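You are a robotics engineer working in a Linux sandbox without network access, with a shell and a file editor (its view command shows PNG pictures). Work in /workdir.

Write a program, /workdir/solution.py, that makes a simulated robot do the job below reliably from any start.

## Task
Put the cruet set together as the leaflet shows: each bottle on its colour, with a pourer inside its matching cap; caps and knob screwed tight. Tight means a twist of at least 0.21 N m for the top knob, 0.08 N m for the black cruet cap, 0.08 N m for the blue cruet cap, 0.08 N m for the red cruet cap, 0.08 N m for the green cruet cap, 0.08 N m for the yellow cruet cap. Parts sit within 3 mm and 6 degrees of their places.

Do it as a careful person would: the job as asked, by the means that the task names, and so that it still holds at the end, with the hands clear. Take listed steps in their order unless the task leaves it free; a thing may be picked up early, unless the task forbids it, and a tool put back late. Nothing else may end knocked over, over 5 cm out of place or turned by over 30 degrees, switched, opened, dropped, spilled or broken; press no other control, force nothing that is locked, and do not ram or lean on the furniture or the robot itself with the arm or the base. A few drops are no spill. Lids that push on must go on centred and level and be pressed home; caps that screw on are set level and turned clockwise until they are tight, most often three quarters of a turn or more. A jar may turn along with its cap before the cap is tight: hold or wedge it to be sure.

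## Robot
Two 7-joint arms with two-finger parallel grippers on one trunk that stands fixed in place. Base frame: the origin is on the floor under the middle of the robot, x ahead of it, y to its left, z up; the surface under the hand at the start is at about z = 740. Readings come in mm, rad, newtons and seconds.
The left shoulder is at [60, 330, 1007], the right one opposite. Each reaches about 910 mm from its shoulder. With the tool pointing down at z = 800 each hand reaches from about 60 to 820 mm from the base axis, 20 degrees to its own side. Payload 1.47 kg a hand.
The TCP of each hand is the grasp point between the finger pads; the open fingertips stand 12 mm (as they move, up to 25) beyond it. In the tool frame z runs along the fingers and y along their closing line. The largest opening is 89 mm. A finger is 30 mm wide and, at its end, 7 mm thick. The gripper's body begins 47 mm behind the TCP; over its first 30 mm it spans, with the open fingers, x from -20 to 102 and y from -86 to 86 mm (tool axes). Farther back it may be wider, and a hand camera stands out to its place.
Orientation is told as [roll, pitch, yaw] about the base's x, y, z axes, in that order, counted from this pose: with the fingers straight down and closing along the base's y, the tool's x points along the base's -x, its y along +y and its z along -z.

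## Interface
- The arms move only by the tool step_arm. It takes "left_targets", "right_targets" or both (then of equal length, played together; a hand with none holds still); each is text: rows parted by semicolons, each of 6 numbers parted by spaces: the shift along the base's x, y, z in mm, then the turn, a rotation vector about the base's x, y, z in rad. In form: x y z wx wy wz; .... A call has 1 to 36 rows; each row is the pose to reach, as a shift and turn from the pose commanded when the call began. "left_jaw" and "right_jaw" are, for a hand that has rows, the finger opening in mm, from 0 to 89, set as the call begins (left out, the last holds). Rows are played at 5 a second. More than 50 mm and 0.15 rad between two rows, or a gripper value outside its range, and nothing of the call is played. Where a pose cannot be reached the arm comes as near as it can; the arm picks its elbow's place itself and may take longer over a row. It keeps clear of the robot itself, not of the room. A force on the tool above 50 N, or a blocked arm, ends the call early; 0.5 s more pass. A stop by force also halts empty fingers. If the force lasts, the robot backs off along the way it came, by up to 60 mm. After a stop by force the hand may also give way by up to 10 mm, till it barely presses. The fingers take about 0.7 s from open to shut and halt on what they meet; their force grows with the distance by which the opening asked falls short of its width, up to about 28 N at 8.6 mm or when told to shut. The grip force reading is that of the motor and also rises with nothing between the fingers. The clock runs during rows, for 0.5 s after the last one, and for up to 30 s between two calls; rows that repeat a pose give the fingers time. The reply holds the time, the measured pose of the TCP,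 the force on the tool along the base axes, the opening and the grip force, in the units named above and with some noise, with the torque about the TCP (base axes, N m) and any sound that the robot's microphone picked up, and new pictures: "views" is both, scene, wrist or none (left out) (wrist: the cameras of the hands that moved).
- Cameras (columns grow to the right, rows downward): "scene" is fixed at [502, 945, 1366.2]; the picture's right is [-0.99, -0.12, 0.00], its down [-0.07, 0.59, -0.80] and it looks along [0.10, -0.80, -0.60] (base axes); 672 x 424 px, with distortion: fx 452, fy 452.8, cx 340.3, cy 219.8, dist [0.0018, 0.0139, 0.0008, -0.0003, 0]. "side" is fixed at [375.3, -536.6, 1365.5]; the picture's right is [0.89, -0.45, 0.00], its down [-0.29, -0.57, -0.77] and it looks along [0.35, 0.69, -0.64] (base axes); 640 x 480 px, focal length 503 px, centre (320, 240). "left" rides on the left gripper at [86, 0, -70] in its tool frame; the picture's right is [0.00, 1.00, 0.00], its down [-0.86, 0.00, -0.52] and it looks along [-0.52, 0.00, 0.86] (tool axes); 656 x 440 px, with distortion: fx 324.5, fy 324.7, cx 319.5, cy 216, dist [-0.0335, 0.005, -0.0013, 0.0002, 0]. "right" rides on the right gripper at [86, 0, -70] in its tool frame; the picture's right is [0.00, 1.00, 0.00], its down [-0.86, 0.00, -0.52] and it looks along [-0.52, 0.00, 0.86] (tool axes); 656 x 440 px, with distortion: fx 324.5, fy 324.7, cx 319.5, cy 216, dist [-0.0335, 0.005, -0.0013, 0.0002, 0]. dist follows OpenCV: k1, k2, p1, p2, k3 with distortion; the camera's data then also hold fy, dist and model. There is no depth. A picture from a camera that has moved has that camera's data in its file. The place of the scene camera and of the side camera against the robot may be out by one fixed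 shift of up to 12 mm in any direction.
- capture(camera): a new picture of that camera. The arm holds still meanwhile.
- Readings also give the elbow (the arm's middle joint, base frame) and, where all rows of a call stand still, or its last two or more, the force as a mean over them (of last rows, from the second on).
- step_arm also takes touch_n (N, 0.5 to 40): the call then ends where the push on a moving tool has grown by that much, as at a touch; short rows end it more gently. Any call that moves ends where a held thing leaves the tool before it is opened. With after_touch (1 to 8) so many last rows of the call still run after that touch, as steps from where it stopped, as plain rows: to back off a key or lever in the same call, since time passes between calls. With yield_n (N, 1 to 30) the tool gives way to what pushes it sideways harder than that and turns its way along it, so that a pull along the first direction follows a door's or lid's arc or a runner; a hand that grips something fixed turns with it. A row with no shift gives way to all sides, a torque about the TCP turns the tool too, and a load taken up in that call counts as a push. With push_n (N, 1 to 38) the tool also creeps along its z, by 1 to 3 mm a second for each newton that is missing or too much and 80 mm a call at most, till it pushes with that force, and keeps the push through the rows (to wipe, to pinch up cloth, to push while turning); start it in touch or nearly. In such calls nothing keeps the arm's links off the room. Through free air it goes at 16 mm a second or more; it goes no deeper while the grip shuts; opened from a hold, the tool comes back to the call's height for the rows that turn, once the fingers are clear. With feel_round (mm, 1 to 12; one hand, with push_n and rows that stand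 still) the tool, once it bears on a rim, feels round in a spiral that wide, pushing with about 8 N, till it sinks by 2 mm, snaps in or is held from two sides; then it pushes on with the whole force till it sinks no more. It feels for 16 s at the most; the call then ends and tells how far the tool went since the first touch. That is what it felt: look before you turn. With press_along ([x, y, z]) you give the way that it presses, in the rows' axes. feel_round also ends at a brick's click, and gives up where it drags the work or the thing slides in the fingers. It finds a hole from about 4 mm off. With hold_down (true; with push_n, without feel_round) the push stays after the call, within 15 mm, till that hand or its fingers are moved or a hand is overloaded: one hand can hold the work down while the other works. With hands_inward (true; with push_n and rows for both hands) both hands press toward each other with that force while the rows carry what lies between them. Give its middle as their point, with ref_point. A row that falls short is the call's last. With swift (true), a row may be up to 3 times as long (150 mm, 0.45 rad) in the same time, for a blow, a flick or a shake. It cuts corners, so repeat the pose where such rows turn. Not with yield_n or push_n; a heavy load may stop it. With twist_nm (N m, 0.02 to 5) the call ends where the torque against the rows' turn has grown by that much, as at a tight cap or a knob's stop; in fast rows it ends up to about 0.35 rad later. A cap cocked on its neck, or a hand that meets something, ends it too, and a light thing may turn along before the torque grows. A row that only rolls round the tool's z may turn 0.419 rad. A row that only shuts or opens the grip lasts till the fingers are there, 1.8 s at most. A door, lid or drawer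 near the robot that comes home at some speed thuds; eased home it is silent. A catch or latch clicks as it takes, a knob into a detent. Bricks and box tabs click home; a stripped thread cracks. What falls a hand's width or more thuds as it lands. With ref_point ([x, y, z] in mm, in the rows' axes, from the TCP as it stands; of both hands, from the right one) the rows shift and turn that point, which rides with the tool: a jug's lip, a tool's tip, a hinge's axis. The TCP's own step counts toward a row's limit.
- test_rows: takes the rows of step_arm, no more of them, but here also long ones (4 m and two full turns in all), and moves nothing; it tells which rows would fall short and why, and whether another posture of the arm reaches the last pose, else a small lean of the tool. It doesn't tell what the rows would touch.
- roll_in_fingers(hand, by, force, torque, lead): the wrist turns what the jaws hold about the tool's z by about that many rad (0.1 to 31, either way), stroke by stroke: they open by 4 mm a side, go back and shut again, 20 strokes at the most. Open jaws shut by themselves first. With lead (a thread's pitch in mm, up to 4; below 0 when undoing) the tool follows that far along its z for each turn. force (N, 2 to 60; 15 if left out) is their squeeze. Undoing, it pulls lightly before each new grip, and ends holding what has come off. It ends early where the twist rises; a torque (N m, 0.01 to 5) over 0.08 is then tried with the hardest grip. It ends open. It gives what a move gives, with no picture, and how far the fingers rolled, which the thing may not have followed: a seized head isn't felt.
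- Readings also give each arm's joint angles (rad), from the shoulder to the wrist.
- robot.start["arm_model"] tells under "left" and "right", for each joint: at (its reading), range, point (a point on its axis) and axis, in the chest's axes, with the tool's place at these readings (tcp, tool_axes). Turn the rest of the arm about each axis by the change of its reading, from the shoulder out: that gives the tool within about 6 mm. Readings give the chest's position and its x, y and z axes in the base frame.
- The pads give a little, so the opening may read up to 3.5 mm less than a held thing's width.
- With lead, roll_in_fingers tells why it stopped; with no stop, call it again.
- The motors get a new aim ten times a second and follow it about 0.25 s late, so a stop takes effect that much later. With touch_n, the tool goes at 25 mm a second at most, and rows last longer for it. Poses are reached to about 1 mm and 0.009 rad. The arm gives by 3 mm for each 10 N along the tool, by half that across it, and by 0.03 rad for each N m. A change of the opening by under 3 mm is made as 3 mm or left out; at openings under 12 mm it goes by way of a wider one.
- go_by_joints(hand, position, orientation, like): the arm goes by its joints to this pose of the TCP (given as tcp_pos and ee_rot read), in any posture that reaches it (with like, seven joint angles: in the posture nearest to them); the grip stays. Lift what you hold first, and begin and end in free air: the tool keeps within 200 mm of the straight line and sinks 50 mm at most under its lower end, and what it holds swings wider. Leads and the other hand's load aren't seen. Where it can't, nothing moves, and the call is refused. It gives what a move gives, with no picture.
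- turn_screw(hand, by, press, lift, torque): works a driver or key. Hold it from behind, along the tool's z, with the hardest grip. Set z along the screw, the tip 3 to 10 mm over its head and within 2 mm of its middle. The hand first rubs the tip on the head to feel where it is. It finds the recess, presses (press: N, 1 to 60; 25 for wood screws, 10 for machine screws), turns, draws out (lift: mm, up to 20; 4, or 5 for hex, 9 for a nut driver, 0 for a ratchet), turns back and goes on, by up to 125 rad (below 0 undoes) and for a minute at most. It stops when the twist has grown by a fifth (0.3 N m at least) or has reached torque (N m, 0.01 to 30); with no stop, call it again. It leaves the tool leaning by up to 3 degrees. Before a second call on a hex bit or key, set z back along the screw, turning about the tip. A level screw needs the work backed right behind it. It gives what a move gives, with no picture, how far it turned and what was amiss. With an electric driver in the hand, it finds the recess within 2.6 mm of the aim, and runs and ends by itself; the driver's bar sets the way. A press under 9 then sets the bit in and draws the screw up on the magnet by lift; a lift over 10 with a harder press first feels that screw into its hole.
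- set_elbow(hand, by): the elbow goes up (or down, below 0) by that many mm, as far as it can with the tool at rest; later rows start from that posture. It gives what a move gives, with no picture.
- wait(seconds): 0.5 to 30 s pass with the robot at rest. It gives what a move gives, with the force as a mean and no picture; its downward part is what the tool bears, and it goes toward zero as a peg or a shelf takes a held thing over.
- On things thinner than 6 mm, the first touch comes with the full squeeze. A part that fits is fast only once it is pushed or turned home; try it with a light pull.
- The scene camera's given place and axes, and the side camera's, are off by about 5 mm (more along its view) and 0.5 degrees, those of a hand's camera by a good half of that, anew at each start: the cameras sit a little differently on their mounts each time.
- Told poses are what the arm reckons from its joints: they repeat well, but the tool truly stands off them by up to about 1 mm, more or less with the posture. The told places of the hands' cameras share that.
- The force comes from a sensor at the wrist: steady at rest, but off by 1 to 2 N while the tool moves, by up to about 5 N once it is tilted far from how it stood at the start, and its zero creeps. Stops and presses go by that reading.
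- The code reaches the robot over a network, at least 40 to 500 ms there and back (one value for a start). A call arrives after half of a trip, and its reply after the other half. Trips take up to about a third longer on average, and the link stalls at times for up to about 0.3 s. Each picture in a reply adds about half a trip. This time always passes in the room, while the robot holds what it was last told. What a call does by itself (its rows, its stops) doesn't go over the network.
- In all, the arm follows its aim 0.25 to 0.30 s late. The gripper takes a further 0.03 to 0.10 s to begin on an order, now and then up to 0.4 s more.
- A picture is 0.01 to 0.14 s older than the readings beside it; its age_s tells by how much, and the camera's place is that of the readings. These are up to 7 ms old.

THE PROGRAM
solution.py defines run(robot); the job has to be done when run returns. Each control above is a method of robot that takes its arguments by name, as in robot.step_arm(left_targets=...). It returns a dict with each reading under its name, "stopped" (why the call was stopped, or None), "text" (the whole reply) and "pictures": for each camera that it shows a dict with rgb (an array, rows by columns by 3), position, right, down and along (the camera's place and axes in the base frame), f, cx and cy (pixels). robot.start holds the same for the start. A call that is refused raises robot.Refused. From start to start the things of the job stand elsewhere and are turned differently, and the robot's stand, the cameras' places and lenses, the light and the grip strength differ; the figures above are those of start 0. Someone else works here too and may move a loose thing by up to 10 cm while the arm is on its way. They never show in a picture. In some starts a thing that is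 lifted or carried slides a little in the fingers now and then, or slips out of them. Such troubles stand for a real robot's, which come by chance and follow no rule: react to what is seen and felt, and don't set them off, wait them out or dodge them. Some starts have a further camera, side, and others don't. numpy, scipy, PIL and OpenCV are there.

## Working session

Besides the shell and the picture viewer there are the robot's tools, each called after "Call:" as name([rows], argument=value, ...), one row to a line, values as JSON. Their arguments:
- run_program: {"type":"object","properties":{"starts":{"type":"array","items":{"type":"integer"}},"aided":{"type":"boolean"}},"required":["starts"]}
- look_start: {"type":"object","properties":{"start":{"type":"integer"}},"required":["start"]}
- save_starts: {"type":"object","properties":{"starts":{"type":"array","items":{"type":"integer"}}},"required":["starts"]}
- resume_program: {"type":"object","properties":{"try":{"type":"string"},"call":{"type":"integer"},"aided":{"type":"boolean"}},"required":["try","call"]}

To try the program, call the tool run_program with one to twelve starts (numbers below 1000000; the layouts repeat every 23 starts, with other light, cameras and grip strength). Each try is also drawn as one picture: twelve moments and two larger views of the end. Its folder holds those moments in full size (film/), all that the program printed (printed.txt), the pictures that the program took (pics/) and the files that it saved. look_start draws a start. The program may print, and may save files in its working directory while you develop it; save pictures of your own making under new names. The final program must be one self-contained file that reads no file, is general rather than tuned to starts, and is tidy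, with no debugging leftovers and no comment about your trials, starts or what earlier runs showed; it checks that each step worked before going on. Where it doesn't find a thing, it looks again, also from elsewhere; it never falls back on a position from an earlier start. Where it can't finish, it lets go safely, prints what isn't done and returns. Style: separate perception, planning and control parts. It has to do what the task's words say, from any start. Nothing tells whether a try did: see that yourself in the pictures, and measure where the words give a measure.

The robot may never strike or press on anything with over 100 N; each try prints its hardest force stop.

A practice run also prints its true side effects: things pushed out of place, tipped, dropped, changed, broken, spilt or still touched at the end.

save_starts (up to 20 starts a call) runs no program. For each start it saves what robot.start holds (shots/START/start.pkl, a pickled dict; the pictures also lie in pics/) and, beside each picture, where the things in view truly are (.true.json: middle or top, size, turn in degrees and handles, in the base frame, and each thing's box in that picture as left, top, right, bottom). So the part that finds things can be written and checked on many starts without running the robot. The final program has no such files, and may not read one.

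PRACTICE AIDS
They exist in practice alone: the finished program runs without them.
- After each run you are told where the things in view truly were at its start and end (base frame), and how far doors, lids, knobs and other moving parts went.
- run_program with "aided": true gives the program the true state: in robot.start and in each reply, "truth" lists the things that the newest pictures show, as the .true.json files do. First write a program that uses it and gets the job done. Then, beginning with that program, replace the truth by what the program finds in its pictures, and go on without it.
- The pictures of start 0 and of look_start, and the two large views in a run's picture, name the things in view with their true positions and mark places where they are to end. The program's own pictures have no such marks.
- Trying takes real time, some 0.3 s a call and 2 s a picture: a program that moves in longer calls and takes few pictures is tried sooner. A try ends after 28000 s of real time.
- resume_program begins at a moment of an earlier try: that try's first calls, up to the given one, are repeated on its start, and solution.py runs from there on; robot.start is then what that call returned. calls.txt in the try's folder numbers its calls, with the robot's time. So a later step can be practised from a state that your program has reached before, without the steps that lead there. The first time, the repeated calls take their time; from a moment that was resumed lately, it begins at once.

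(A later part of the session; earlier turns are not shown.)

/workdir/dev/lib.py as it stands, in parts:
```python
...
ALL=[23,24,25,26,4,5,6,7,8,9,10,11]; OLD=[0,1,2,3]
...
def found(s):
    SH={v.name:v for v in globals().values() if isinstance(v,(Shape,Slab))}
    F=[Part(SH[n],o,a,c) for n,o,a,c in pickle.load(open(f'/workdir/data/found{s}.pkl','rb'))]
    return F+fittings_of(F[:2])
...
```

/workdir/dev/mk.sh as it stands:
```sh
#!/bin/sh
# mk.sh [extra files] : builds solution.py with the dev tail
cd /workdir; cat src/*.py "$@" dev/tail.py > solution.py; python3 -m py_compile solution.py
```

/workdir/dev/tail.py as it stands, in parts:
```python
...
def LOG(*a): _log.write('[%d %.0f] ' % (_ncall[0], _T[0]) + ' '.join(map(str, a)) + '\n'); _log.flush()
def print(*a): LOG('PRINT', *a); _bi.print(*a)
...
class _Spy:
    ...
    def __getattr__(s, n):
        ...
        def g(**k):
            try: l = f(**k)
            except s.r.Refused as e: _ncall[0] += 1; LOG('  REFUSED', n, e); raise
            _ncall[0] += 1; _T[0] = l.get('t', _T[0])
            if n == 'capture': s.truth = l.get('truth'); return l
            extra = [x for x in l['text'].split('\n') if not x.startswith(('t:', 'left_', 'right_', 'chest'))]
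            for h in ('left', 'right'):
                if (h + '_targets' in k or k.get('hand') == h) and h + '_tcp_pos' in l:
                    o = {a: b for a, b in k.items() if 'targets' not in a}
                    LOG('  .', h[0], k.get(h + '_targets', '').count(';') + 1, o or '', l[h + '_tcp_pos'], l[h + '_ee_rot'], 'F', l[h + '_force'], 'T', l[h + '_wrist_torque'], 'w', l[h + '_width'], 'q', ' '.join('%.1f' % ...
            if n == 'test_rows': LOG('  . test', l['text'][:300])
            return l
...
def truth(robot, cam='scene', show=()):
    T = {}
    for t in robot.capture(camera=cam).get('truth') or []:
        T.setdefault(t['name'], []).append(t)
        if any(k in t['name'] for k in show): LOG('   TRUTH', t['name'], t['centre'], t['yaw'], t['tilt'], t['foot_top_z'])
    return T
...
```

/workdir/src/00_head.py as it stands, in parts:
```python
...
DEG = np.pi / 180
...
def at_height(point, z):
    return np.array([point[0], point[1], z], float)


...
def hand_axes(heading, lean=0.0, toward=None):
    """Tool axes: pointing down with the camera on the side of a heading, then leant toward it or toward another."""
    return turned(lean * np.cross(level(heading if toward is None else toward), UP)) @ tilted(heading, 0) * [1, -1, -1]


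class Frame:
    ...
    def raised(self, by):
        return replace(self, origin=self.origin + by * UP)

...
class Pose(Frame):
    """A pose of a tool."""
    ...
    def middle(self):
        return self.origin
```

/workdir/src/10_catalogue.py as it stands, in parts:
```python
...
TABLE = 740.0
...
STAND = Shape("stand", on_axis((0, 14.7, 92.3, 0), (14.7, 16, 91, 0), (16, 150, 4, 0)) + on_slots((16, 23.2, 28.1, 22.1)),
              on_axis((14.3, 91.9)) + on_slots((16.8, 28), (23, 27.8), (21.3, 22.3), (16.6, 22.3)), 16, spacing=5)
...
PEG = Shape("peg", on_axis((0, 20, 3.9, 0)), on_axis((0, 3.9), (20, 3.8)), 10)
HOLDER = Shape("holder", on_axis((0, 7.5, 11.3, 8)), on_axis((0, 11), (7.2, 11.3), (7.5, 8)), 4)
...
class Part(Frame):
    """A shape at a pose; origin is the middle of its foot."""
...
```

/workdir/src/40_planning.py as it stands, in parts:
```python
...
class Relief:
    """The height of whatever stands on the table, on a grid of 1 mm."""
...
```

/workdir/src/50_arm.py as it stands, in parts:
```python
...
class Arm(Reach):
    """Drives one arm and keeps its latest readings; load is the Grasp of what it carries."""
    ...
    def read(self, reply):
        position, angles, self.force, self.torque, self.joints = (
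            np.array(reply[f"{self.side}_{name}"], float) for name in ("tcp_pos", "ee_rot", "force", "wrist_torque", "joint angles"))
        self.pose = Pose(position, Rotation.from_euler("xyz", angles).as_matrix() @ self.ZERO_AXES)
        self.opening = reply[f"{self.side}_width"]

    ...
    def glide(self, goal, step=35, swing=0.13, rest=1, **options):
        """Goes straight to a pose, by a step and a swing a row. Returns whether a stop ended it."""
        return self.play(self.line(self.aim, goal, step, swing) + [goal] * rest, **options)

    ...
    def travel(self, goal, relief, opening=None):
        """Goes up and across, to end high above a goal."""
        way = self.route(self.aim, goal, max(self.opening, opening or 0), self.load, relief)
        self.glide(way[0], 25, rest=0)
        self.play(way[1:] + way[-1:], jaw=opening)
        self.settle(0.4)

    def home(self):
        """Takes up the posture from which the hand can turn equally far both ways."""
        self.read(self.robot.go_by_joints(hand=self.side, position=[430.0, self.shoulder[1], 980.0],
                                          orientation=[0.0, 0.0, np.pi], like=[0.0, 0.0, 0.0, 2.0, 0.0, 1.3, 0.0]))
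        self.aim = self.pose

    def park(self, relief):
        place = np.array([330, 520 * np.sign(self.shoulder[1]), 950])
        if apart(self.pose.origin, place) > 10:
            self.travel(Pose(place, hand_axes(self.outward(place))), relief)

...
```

```bash
cd /workdir && cut -c1-420 runs/016_start5/log.txt; cat runs/016_start5/calls.txt | tail -3
```

```text
[1 4]   . l 1 {'hand': 'left', 'position': [430.0, np.float64(330.0), 980.0], 'orientation': [0.0, 0.0, 3.141592653589793], 'like': [0.0, 0.0, 0.0, 2.0, 0.0, 1.3, 0.0]} [430.4, 330.4, 979.4] [0.003, -0.002, 3.142] F [-0.2, 0.2, -0.2] T [-0.03, -0.02, 0.0] w 88.8 q 0.0 -0.3 -0.0 2.3 -0.0 1.1 0.0 
[2 8]   . r 1 {'hand': 'right', 'position': [430.0, np.float64(-330.0), 980.0], 'orientation': [0.0, 0.0, 3.141592653589793], 'like': [0.0, 0.0, 0.0, 2.0, 0.0, 1.3, 0.0]} [429.9, -330.4, 980.0] [0.005, 0.002, 3.14] F [0.0, 0.0, 0.0] T [0.0, 0.0, 0.01] w 88.8 q -0.0 -0.3 0.0 2.4 -0.0 1.1 0.0 
[3 8]    TRUTH cruet stand [608.0, 261.0, 815.0] -5.0 0 [740.0, 890.0]
[4 9]   . r 1  [430.1, -330.2, 980.0] [0.005, 0.001, -3.14] F [0.0, 0.0, -0.1] T [0.0, 0.0, 0.0] w 88.8 q -0.0 -0.3 0.0 2.4 -0.0 1.1 0.0 ["right joints allow a turn about the tool's z of: [4.014, -4.014]"]
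[5 11]   . r 9  [329.7, -520.1, 951.1] [-0.007, 0.001, 2.534] F [0.1, 0.1, -0.2] T [-0.01, 0.01, 0.0] w 88.8 q -0.3 -0.5 -0.3 2.5 -0.1 1.1 0.1 ["right joints allow a turn about the tool's z of: [4.014, -4.014]"]
[6 11]   . test left hand would fall short: row 2 (row 2: the arm is stretched; short by 154.0 mm and 0.0 rad; no clear posture reaches the last pose from here)
[6 11] {'stopped': None, 'text': 'left hand would fall short: row 2 (row 2: the arm is stretched; short by 154.0 mm and 0.0 rad; no clear posture reaches the last pose from here)', 'left hand would fall short': 'row 2 (row 2: the arm is stretched; short by 154.0 mm and 0.0 rad; no clear posture reaches the last pose from here)', 'truth': [{'name': 'cruet stand', 'centre': [608.0, 261.0, 815.0], 'size': [184.0, 184.0,
[7 11]   . test every row is in reach
[7 11] {'stopped': None, 'text': 'every row is in reach', 'every row is in reach': '', 'truth': [{'name': 'cruet stand', 'centre': [608.0, 261.0, 815.0], 'size': [184.0, 184.0, 150.0], 'yaw': -5.0, 'tilt': 0, 'foot_top_z': [740.0, 890.0]}, {'name': 'short sleeve', 'centre': [505.0, 508.0, 768.0], 'size': [18.0, 17.0, 36.0], 'yaw': -41.0, 'tilt': 0, 'foot_top_z': [750.0, 786.0]}, {'name': 'long sleeve', 'centre': [569
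[8 11]   . test every row is in reach
[8 11] {'stopped': None, 'text': 'every row is in reach', 'every row is in reach': '', 'truth': [{'name': 'cruet stand', 'centre': [608.0, 261.0, 815.0], 'size': [184.0, 184.0, 150.0], 'yaw': -5.0, 'tilt': 0, 'foot_top_z': [740.0, 890.0]}, {'name': 'short sleeve', 'centre': [505.0, 508.0, 768.0], 'size': [18.0, 17.0, 36.0], 'yaw': -41.0, 'tilt': 0, 'foot_top_z': [750.0, 786.0]}, {'name': 'long sleeve', 'centre': [569
[9 12]   . l 1  [430.3, 330.1, 979.6] [0.004, -0.002, 3.14] F [-0.2, -0.2, 0.0] T [0.03, -0.03, 0.0] w 88.8 q 0.0 -0.3 -0.0 2.3 -0.0 1.1 0.0 ["left joints allow a turn about the tool's z of: [4.014, -4.014]"]
[10 14]   . l 9 {'left_jaw': 30.0} [608.0, 260.6, 945.0] [-0.005, 0.004, 3.14] F [0.1, 0.1, -0.4] T [-0.01, 0.02, 0.0] w 29.7 q 0.1 0.3 0.0 1.7 -0.0 1.1 0.1 ["left joints allow a turn about the tool's z of: [3.316, -2.967]"]
[11 16]   . l 3  [607.2, 261.0, 889.6] [-0.005, 0.004, 3.14] F [0.1, -0.2, -0.2] T [0.03, 0.01, 0.0] w 29.7 q 0.1 0.3 0.0 1.8 -0.0 1.0 0.1 ["left joints allow a turn about the tool's z of: [3.84, -3.491]"]
[12 17]   . l 1 {'left_jaw': 0.0} [607.3, 261.5, 889.9] [-0.005, 0.004, 3.141] F [-0.8, 1.8, 0.0] T [0.05, 0.0, 0.01] w 8.1 q 0.1 0.3 0.0 1.8 -0.0 1.0 0.1 ["left joints allow a turn about the tool's z of: [3.84, -3.491]"]
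[13 22]   . l 17  [458.4, 260.4, 889.4] [-0.003, 0.004, 3.14] F [0.1, 0.0, -1.3] T [0.0, 0.02, -0.01] w 8.1 q 0.1 -0.1 0.1 2.4 0.0 0.8 0.2 ["left joints allow a turn about the tool's z of: [3.142, -2.967]"]
[14 22]    TRUTH cruet stand [461.0, 260.0, 817.0] -6.0 0 [741.0, 892.0]
[15 25]   . l 13  [458.2, 260.9, 889.8] [-0.006, -0.002, -1.643] F [0.0, 0.2, -1.4] T [-0.03, 0.0, -0.01] w 8.1 q 0.0 -0.1 0.1 2.4 0.0 0.9 1.7 ["left joints allow a turn about the tool's z of: [4.712, -1.396]"]
[16 25]    TRUTH cruet stand [458.0, 263.0, 817.0] 75.0 0 [741.0, 893.0]
[17 27]   . l 1 {'left_jaw': 30.0} [457.3, 261.3, 889.5] [-0.005, -0.002, -1.644] F [-0.1, -0.1, -0.1] T [0.02, -0.01, 0.0] w 29.7 q 0.0 -0.1 0.1 2.4 0.0 0.9 1.7 ["left joints allow a turn about the tool's z of: [4.712, -1.396]"]
[18 28]   . l 3  [456.9, 261.3, 946.1] [-0.003, -0.002, -1.644] F [0.1, 0.1, -0.2] T [-0.02, 0.01, 0.0] w 29.7 q 0.0 -0.2 0.1 2.3 0.0 1.0 1.6 ["left joints allow a turn about the tool's z of: [4.712, -1.396]"]
[19 31]   . l 11  [329.1, 520.1, 950.7] [-0.002, 0.002, -2.526] F [0.0, 0.0, -0.3] T [0.0, 0.01, 0.0] w 29.7 q -0.1 -0.5 -0.4 2.5 -0.2 1.1 0.2 ["left joints allow a turn about the tool's z of: [4.014, -4.014]"]
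[19 31] END cpu 0
17 26.7 s step_arm
18 27.9 s step_arm
19 30.8 s step_arm
```

```bash
cd /workdir && sed -i "s/if not x.startswith(('t:', 'left_', 'right_', 'chest'))\]/if not x.startswith(('t:', 'left_', 'right_', 'chest')) and 'joints allow' not in x]/; s/o = {a: b for a, b in k.items() if 'targets' not in a}/o = ' '.join('%s=%.3g' % (a.split('_')[-1] if 'jaw' in a else a, b) for a, b in k.items() if isinstance(b, (int, float)))/" dev/tail.py && cat > dev/x2.py <<'E'
def run(robot):
    L,R=Arm(robot,'left'),Arm(robot,'right'); L.home(); R.home()
    T=truth(robot,show=['stand']); c=np.array(T['cruet stand'][0]['centre']); stand=Part(STAND,at_height(c,TABLE)); rel=Relief([stand])
    R.park(rel); L.park(rel)
    for (x,y,h) in ((400,150,90),(400,60,100),(380,260,75),(420,260,100)):
        g=Pose(np.array([x,y,818.]),hand_axes(h*DEG,87*DEG))
        try:
            R.travel(g,rel,60); R.glide(g,touch_n=4); robot.capture(camera='scene'); R.park(rel)
        except Setback as e: LOG(e); R.glide(R.aim.raised(100)); R.home()
    g=Pose(np.array([420,150,790.]),hand_axes(90*DEG,55*DEG)); R.travel(g,rel,0); R.glide(g,touch_n=4); robot.capture(camera='scene'); R.park(rel)
E
dev/mk.sh dev/x2.py; python3 - <<'E'
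exec(open('/workdir/dev/lib.py').read())
for s in ALL:
    F=found(s); print(s,[f.origin[:2].round() for f in F[:4]], [ (f.name,*f.middle[:2].round().astype(int).tolist()) for f in F[4:] if f.middle[0]<540 and 30<f.middle[1]<430 and f.shape not in (PEG,HOLDER)])
E
```

```text
23 [array([615., 445.]), array([614., -67.]), array([980., 200.]), array([645., 214.])] [('blue bottle', 509, 32), ('knob', 510, 375)]
24 [array([614., 496.]), array([615., -24.]), array([986., 217.]), array([609., 264.])] [('blue bottle', 530, 182), ('knob', 510, 425)]
25 [array([615., 495.]), array([615., -24.]), array([976., 277.]), array([593., 252.])] [('knob', 511, 425)]
26 [array([615., 444.]), array([614., -76.]), array([973., 201.]), array([591., 203.])] [('knob', 533, 371)]
4 [array([614., 396.]), array([ 616., -117.]), array([985., 119.]), array([591., 160.])] [('knob', 510, 326)]
5 [array([614., 496.]), array([615., -24.]), array([979., 317.]), array([609., 261.])] [('knob', 510, 425), ('pourer', 487, 32)]
6 [array([666., 346.]), array([ 666., -174.]), array([1033.,   51.]), array([573., 103.])] []
7 [array([615., 445.]), array([615., -75.]), array([986., 257.]), array([639., 200.])] [('knob', 510, 375)]
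8 [array([615., 345.]), array([ 615., -175.]), array([979.,  91.]), array([585., 100.])] [('knob', 510, 275)]
9 [array([665., 446.]), array([665., -74.]), array([1031.,  201.]), array([636., 200.])] []
10 [array([614., 547.]), array([615.,  27.]), array([988., 315.]), array([586., 316.])] [('blue bottle', 515, 131), ('pourer', 468, 85)]
11 [array([667., 346.]), array([ 666., -175.]), array([1023.,  157.]), array([708., 108.])] []
```

Call:
run_program(starts=[5], aided=true)

```text
start 5: the program ran to its end; ended at 116 s after 37 calls; force stops 0; side effects: none; picture: runs/017_start5/film.png
truly, at the start (base frame, mm): cruet stand middle [608.0, 261.0, 815.0], turned -5.0 degrees; short sleeve middle [505.0, 508.0, 768.0], turned -41.0 degrees; long sleeve middle [569.0, 635.0, 773.0], turned -96.0 degrees; ring guard middle [634.0, 493.0, 760.0], turned 90.0 degrees; black banded cruet middle [665.0, 5.0, 798.0], turned -90.0 degrees; pourer middle [617.0, 19.0, 763.0], turned -128.0 degrees; blue banded cruet middle [553.0, 99.0, 798.0], turned -156.0 degrees; pourer middle [487.0, 31.0, 763.0], turned 155.0 degrees; red banded cruet middle [701.0, 101.0, 798.0], turned -54.0 degrees; pourer middle [723.0, 30.0, 763.0], turned -27.0 degrees; green banded cruet middle [565.0, 5.0, 798.0], turned -90.0 degrees; pourer middle [573.0, -76.0, 763.0], turned -26.0 degrees; yellow banded cruet middle [629.0, 105.0, 798.0], turned 174.0 degrees; pourer middle [761.0, 36.0, 763.0], turned -2.0 degrees; top knob middle [510.0, 425.0, 763.0], turned 90.0 degrees; black cruet cap middle [519.0, -100.0, 766.0], turned -172.0 degrees
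truly, at the end (base frame, mm): cruet stand middle [608.0, 261.0, 815.0], turned -5.0 degrees; short sleeve middle [505.0, 508.0, 768.0], turned -41.0 degrees; long sleeve middle [569.0, 635.0, 773.0], turned -96.0 degrees; ring guard middle [634.0, 493.0, 760.0], turned 90.0 degrees; black banded cruet middle [665.0, 5.0, 798.0], turned -90.0 degrees; pourer middle [617.0, 19.0, 763.0], turned -128.0 degrees; blue banded cruet middle [553.0, 99.0, 798.0], turned -156.0 degrees; pourer middle [487.0, 31.0, 763.0], turned 155.0 degrees; red banded cruet middle [701.0, 101.0, 798.0], turned -54.0 degrees; pourer middle [723.0, 30.0, 763.0], turned -27.0 degrees; green banded cruet middle [565.0, 5.0, 798.0], turned -90.0 degrees; pourer middle [573.0, -76.0, 763.0], turned -26.0 degrees; yellow banded cruet middle [629.0, 105.0, 798.0], turned 174.0 degrees; pourer middle [761.0, 36.0, 763.0], turned -2.0 degrees; top knob middle [510.0, 425.0, 763.0], turned 90.0 degrees; black cruet cap middle [519.0, -100.0, 766.0], turned -172.0 degrees
```

```bash
cd /workdir && cut -c1-260 runs/017_start5/log.txt | tail -n +8; ls runs/017_start5/pics; python3 - <<'E'
import cv2,glob,numpy as np
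f=sorted(glob.glob('/workdir/runs/017_start5/pics/*scene.png'))
ims=[cv2.imread(x) for x in (f[1],f[-1])]
cv2.imwrite('/workdir/tmp/a.png',np.hstack(ims))
E
```

```text
[8 15]   . r 1  [330.5, -519.3, 951.7] [-0.002, 0.005, 2.536] F [-0.3, 0.0, -0.2] T [-0.01, -0.04, 0.0] w 88.8 q -0.3 -0.5 -0.2 2.5 -0.1 1.1 0.1 
[9 20]   . r 24 jaw=60 [400.7, 150.6, 945.1] [0.002, 1.516, -1.569] F [0.1, -0.5, -0.7] T [0.1, -0.01, 0.03] w 59.9 q 0.9 0.3 -0.3 2.3 2.2 1.2 -2.6 
[10 26]   . r 5 touch_n=4 [400.1, 150.4, 817.9] [-0.002, 1.516, -1.573] F [0.1, -0.4, -0.8] T [0.12, 0.0, 0.02] w 59.9 q 0.8 0.7 -0.2 2.2 2.2 1.4 -2.8 
[12 28]   . r 6  [400.3, 149.3, 945.0] [-0.018, 1.515, -1.588] F [0.1, -0.4, -0.7] T [0.11, -0.01, 0.02] w 59.9 q 0.9 0.3 -0.2 2.3 2.1 1.2 -2.6 
[13 34]   . r 24  [330.2, -520.8, 950.3] [-0.003, 0.004, 2.527] F [0.0, 0.1, -0.1] T [-0.01, 0.0, 0.01] w 59.9 q -0.3 -0.5 -0.3 2.5 -0.1 1.1 0.1 
[14 34]   . r 1  [330.3, -520.3, 950.2] [-0.003, 0.004, 2.529] F [-0.2, 0.2, -0.1] T [-0.02, -0.02, 0.01] w 59.9 q -0.3 -0.5 -0.3 2.5 -0.1 1.1 0.1 
[15 39]   . r 22 jaw=60 [400.6, 60.6, 944.5] [0.004, 1.52, -1.394] F [0.1, -0.3, -0.4] T [0.07, 0.01, 0.02] w 59.9 q 0.7 0.3 -0.3 2.3 1.8 1.5 -2.6 
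[16 45]   . r 5 touch_n=4 [399.5, 60.3, 817.9] [-0.016, 1.52, -1.414] F [0.1, -0.2, -0.6] T [0.09, 0.01, 0.02] w 59.9 q 0.6 0.7 -0.2 2.2 1.8 1.6 -2.8 
[18 47]   . r 6  [400.0, 59.6, 945.1] [-0.024, 1.52, -1.423] F [0.2, -0.3, -0.6] T [0.08, 0.01, 0.02] w 59.9 q 0.6 0.3 -0.2 2.3 1.8 1.5 -2.6 
[19 52]   . r 22  [329.8, -520.0, 949.8] [-0.005, -0.002, 2.529] F [-0.2, 0.1, -0.1] T [-0.03, -0.03, 0.0] w 59.9 q -0.3 -0.5 -0.3 2.5 -0.1 1.1 0.1 
[20 53]   . r 1  [329.8, -519.8, 949.8] [-0.004, -0.002, 2.531] F [-0.1, 0.2, -0.1] T [-0.03, -0.02, 0.0] w 59.9 q -0.3 -0.5 -0.3 2.5 -0.1 1.1 0.1 
[21 59]   . r 28 jaw=60 [380.1, 260.2, 945.0] [0.005, 1.52, -1.826] F [-0.2, -0.2, -0.8] T [0.11, -0.04, -0.03] w 59.9 q 1.3 0.4 -0.4 2.1 2.7 1.0 -2.8 
[22 65]   . r 5 touch_n=4 [379.8, 260.0, 818.0] [-0.005, 1.518, -1.835] F [-0.2, -0.2, -0.6] T [0.09, -0.03, -0.01] w 59.9 q 1.3 0.7 -0.3 2.0 2.9 1.2 -2.8 
[24 67]   . r 6  [379.8, 259.3, 945.2] [-0.017, 1.518, -1.848] F [0.0, -0.1, -0.7] T [0.11, -0.03, 0.0] w 59.9 q 1.3 0.4 -0.4 2.1 2.7 1.0 -2.8 
[25 73]   . r 28  [329.9, -520.3, 950.5] [0.002, -0.007, 2.533] F [0.0, 0.2, -0.3] T [-0.03, -0.01, 0.01] w 59.9 q -0.3 -0.5 -0.3 2.5 -0.2 1.1 0.1 
[26 74]   . r 1  [330.0, -519.9, 950.5] [0.002, -0.007, 2.534] F [-0.1, 0.2, -0.2] T [-0.04, -0.01, 0.0] w 59.9 q -0.3 -0.5 -0.3 2.5 -0.2 1.1 0.1 
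[27 80]   . r 28 jaw=60 [419.8, 260.3, 944.9] [0.054, 1.522, -1.341] F [-0.1, -0.2, -0.9] T [0.12, 0.02, -0.02] w 59.9 q 0.8 0.6 -0.1 1.8 2.0 1.2 -2.5 
[28 86]   . r 5 touch_n=4 [420.5, 259.8, 817.8] [0.058, 1.522, -1.337] F [0.1, -0.4, -0.6] T [0.09, 0.01, 0.0] w 59.9 q 0.8 0.9 -0.1 1.7 2.1 1.3 -2.7 
[30 88]   . r 6  [420.0, 259.5, 944.6] [-0.002, 1.514, -1.398] F [0.0, -0.3, -0.7] T [0.11, 0.01, 0.01] w 59.9 q 0.8 0.6 -0.1 1.8 2.0 1.2 -2.5 
[31 94]   . r 28  [329.8, -520.5, 949.7] [0.0, 0.001, 2.527] F [-0.1, 0.0, -0.2] T [0.0, -0.02, 0.0] w 59.9 q -0.3 -0.5 -0.3 2.5 -0.2 1.1 0.1 
[32 95]   . r 1  [329.8, -520.2, 949.7] [0.0, 0.001, 2.527] F [-0.1, -0.1, -0.1] T [0.01, -0.02, 0.0] w 59.9 q -0.3 -0.5 -0.3 2.5 -0.2 1.1 0.1 
[33 101]   . r 25 jaw=0 [419.8, 150.5, 945.3] [0.004, 0.96, -1.569] F [-0.2, -0.3, -0.6] T [0.1, -0.02, -0.01] w 0.0 q 0.9 0.2 -0.1 2.1 1.5 0.6 -2.0 
[34 108]   . r 6 touch_n=4 [420.8, 150.3, 789.9] [0.002, 0.96, -1.571] F [-0.2, 0.0, -0.5] T [0.05, -0.01, -0.02] w 0.0 q 0.9 0.5 -0.1 2.0 1.9 0.7 -2.5 
[36 110]   . r 7  [420.3, 149.8, 944.6] [0.002, 0.958, -1.571] F [-0.2, -0.3, -0.6] T [0.08, -0.02, -0.02] w 0.0 q 0.9 0.2 -0.1 2.1 1.5 0.6 -2.0 
[37 116]   . r 25  [330.4, -520.7, 949.9] [0.0, -0.003, 2.525] F [-0.3, 0.2, 0.2] T [-0.03, -0.04, 0.0] w 0.0 q -0.3 -0.5 -0.3 2.5 -0.2 1.1 0.1 
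[37 116] END cpu 0
000_left.json
000_left.png
000_right.json
000_right.png
000_scene.json
000_scene.png
000_side.json
000_side.png
004_scene.json
004_scene.png
015_scene.json
015_scene.png
024_scene.json
024_scene.png
033_scene.json
033_scene.png
042_scene.json
042_scene.png
051_scene.json
051_scene.png
```

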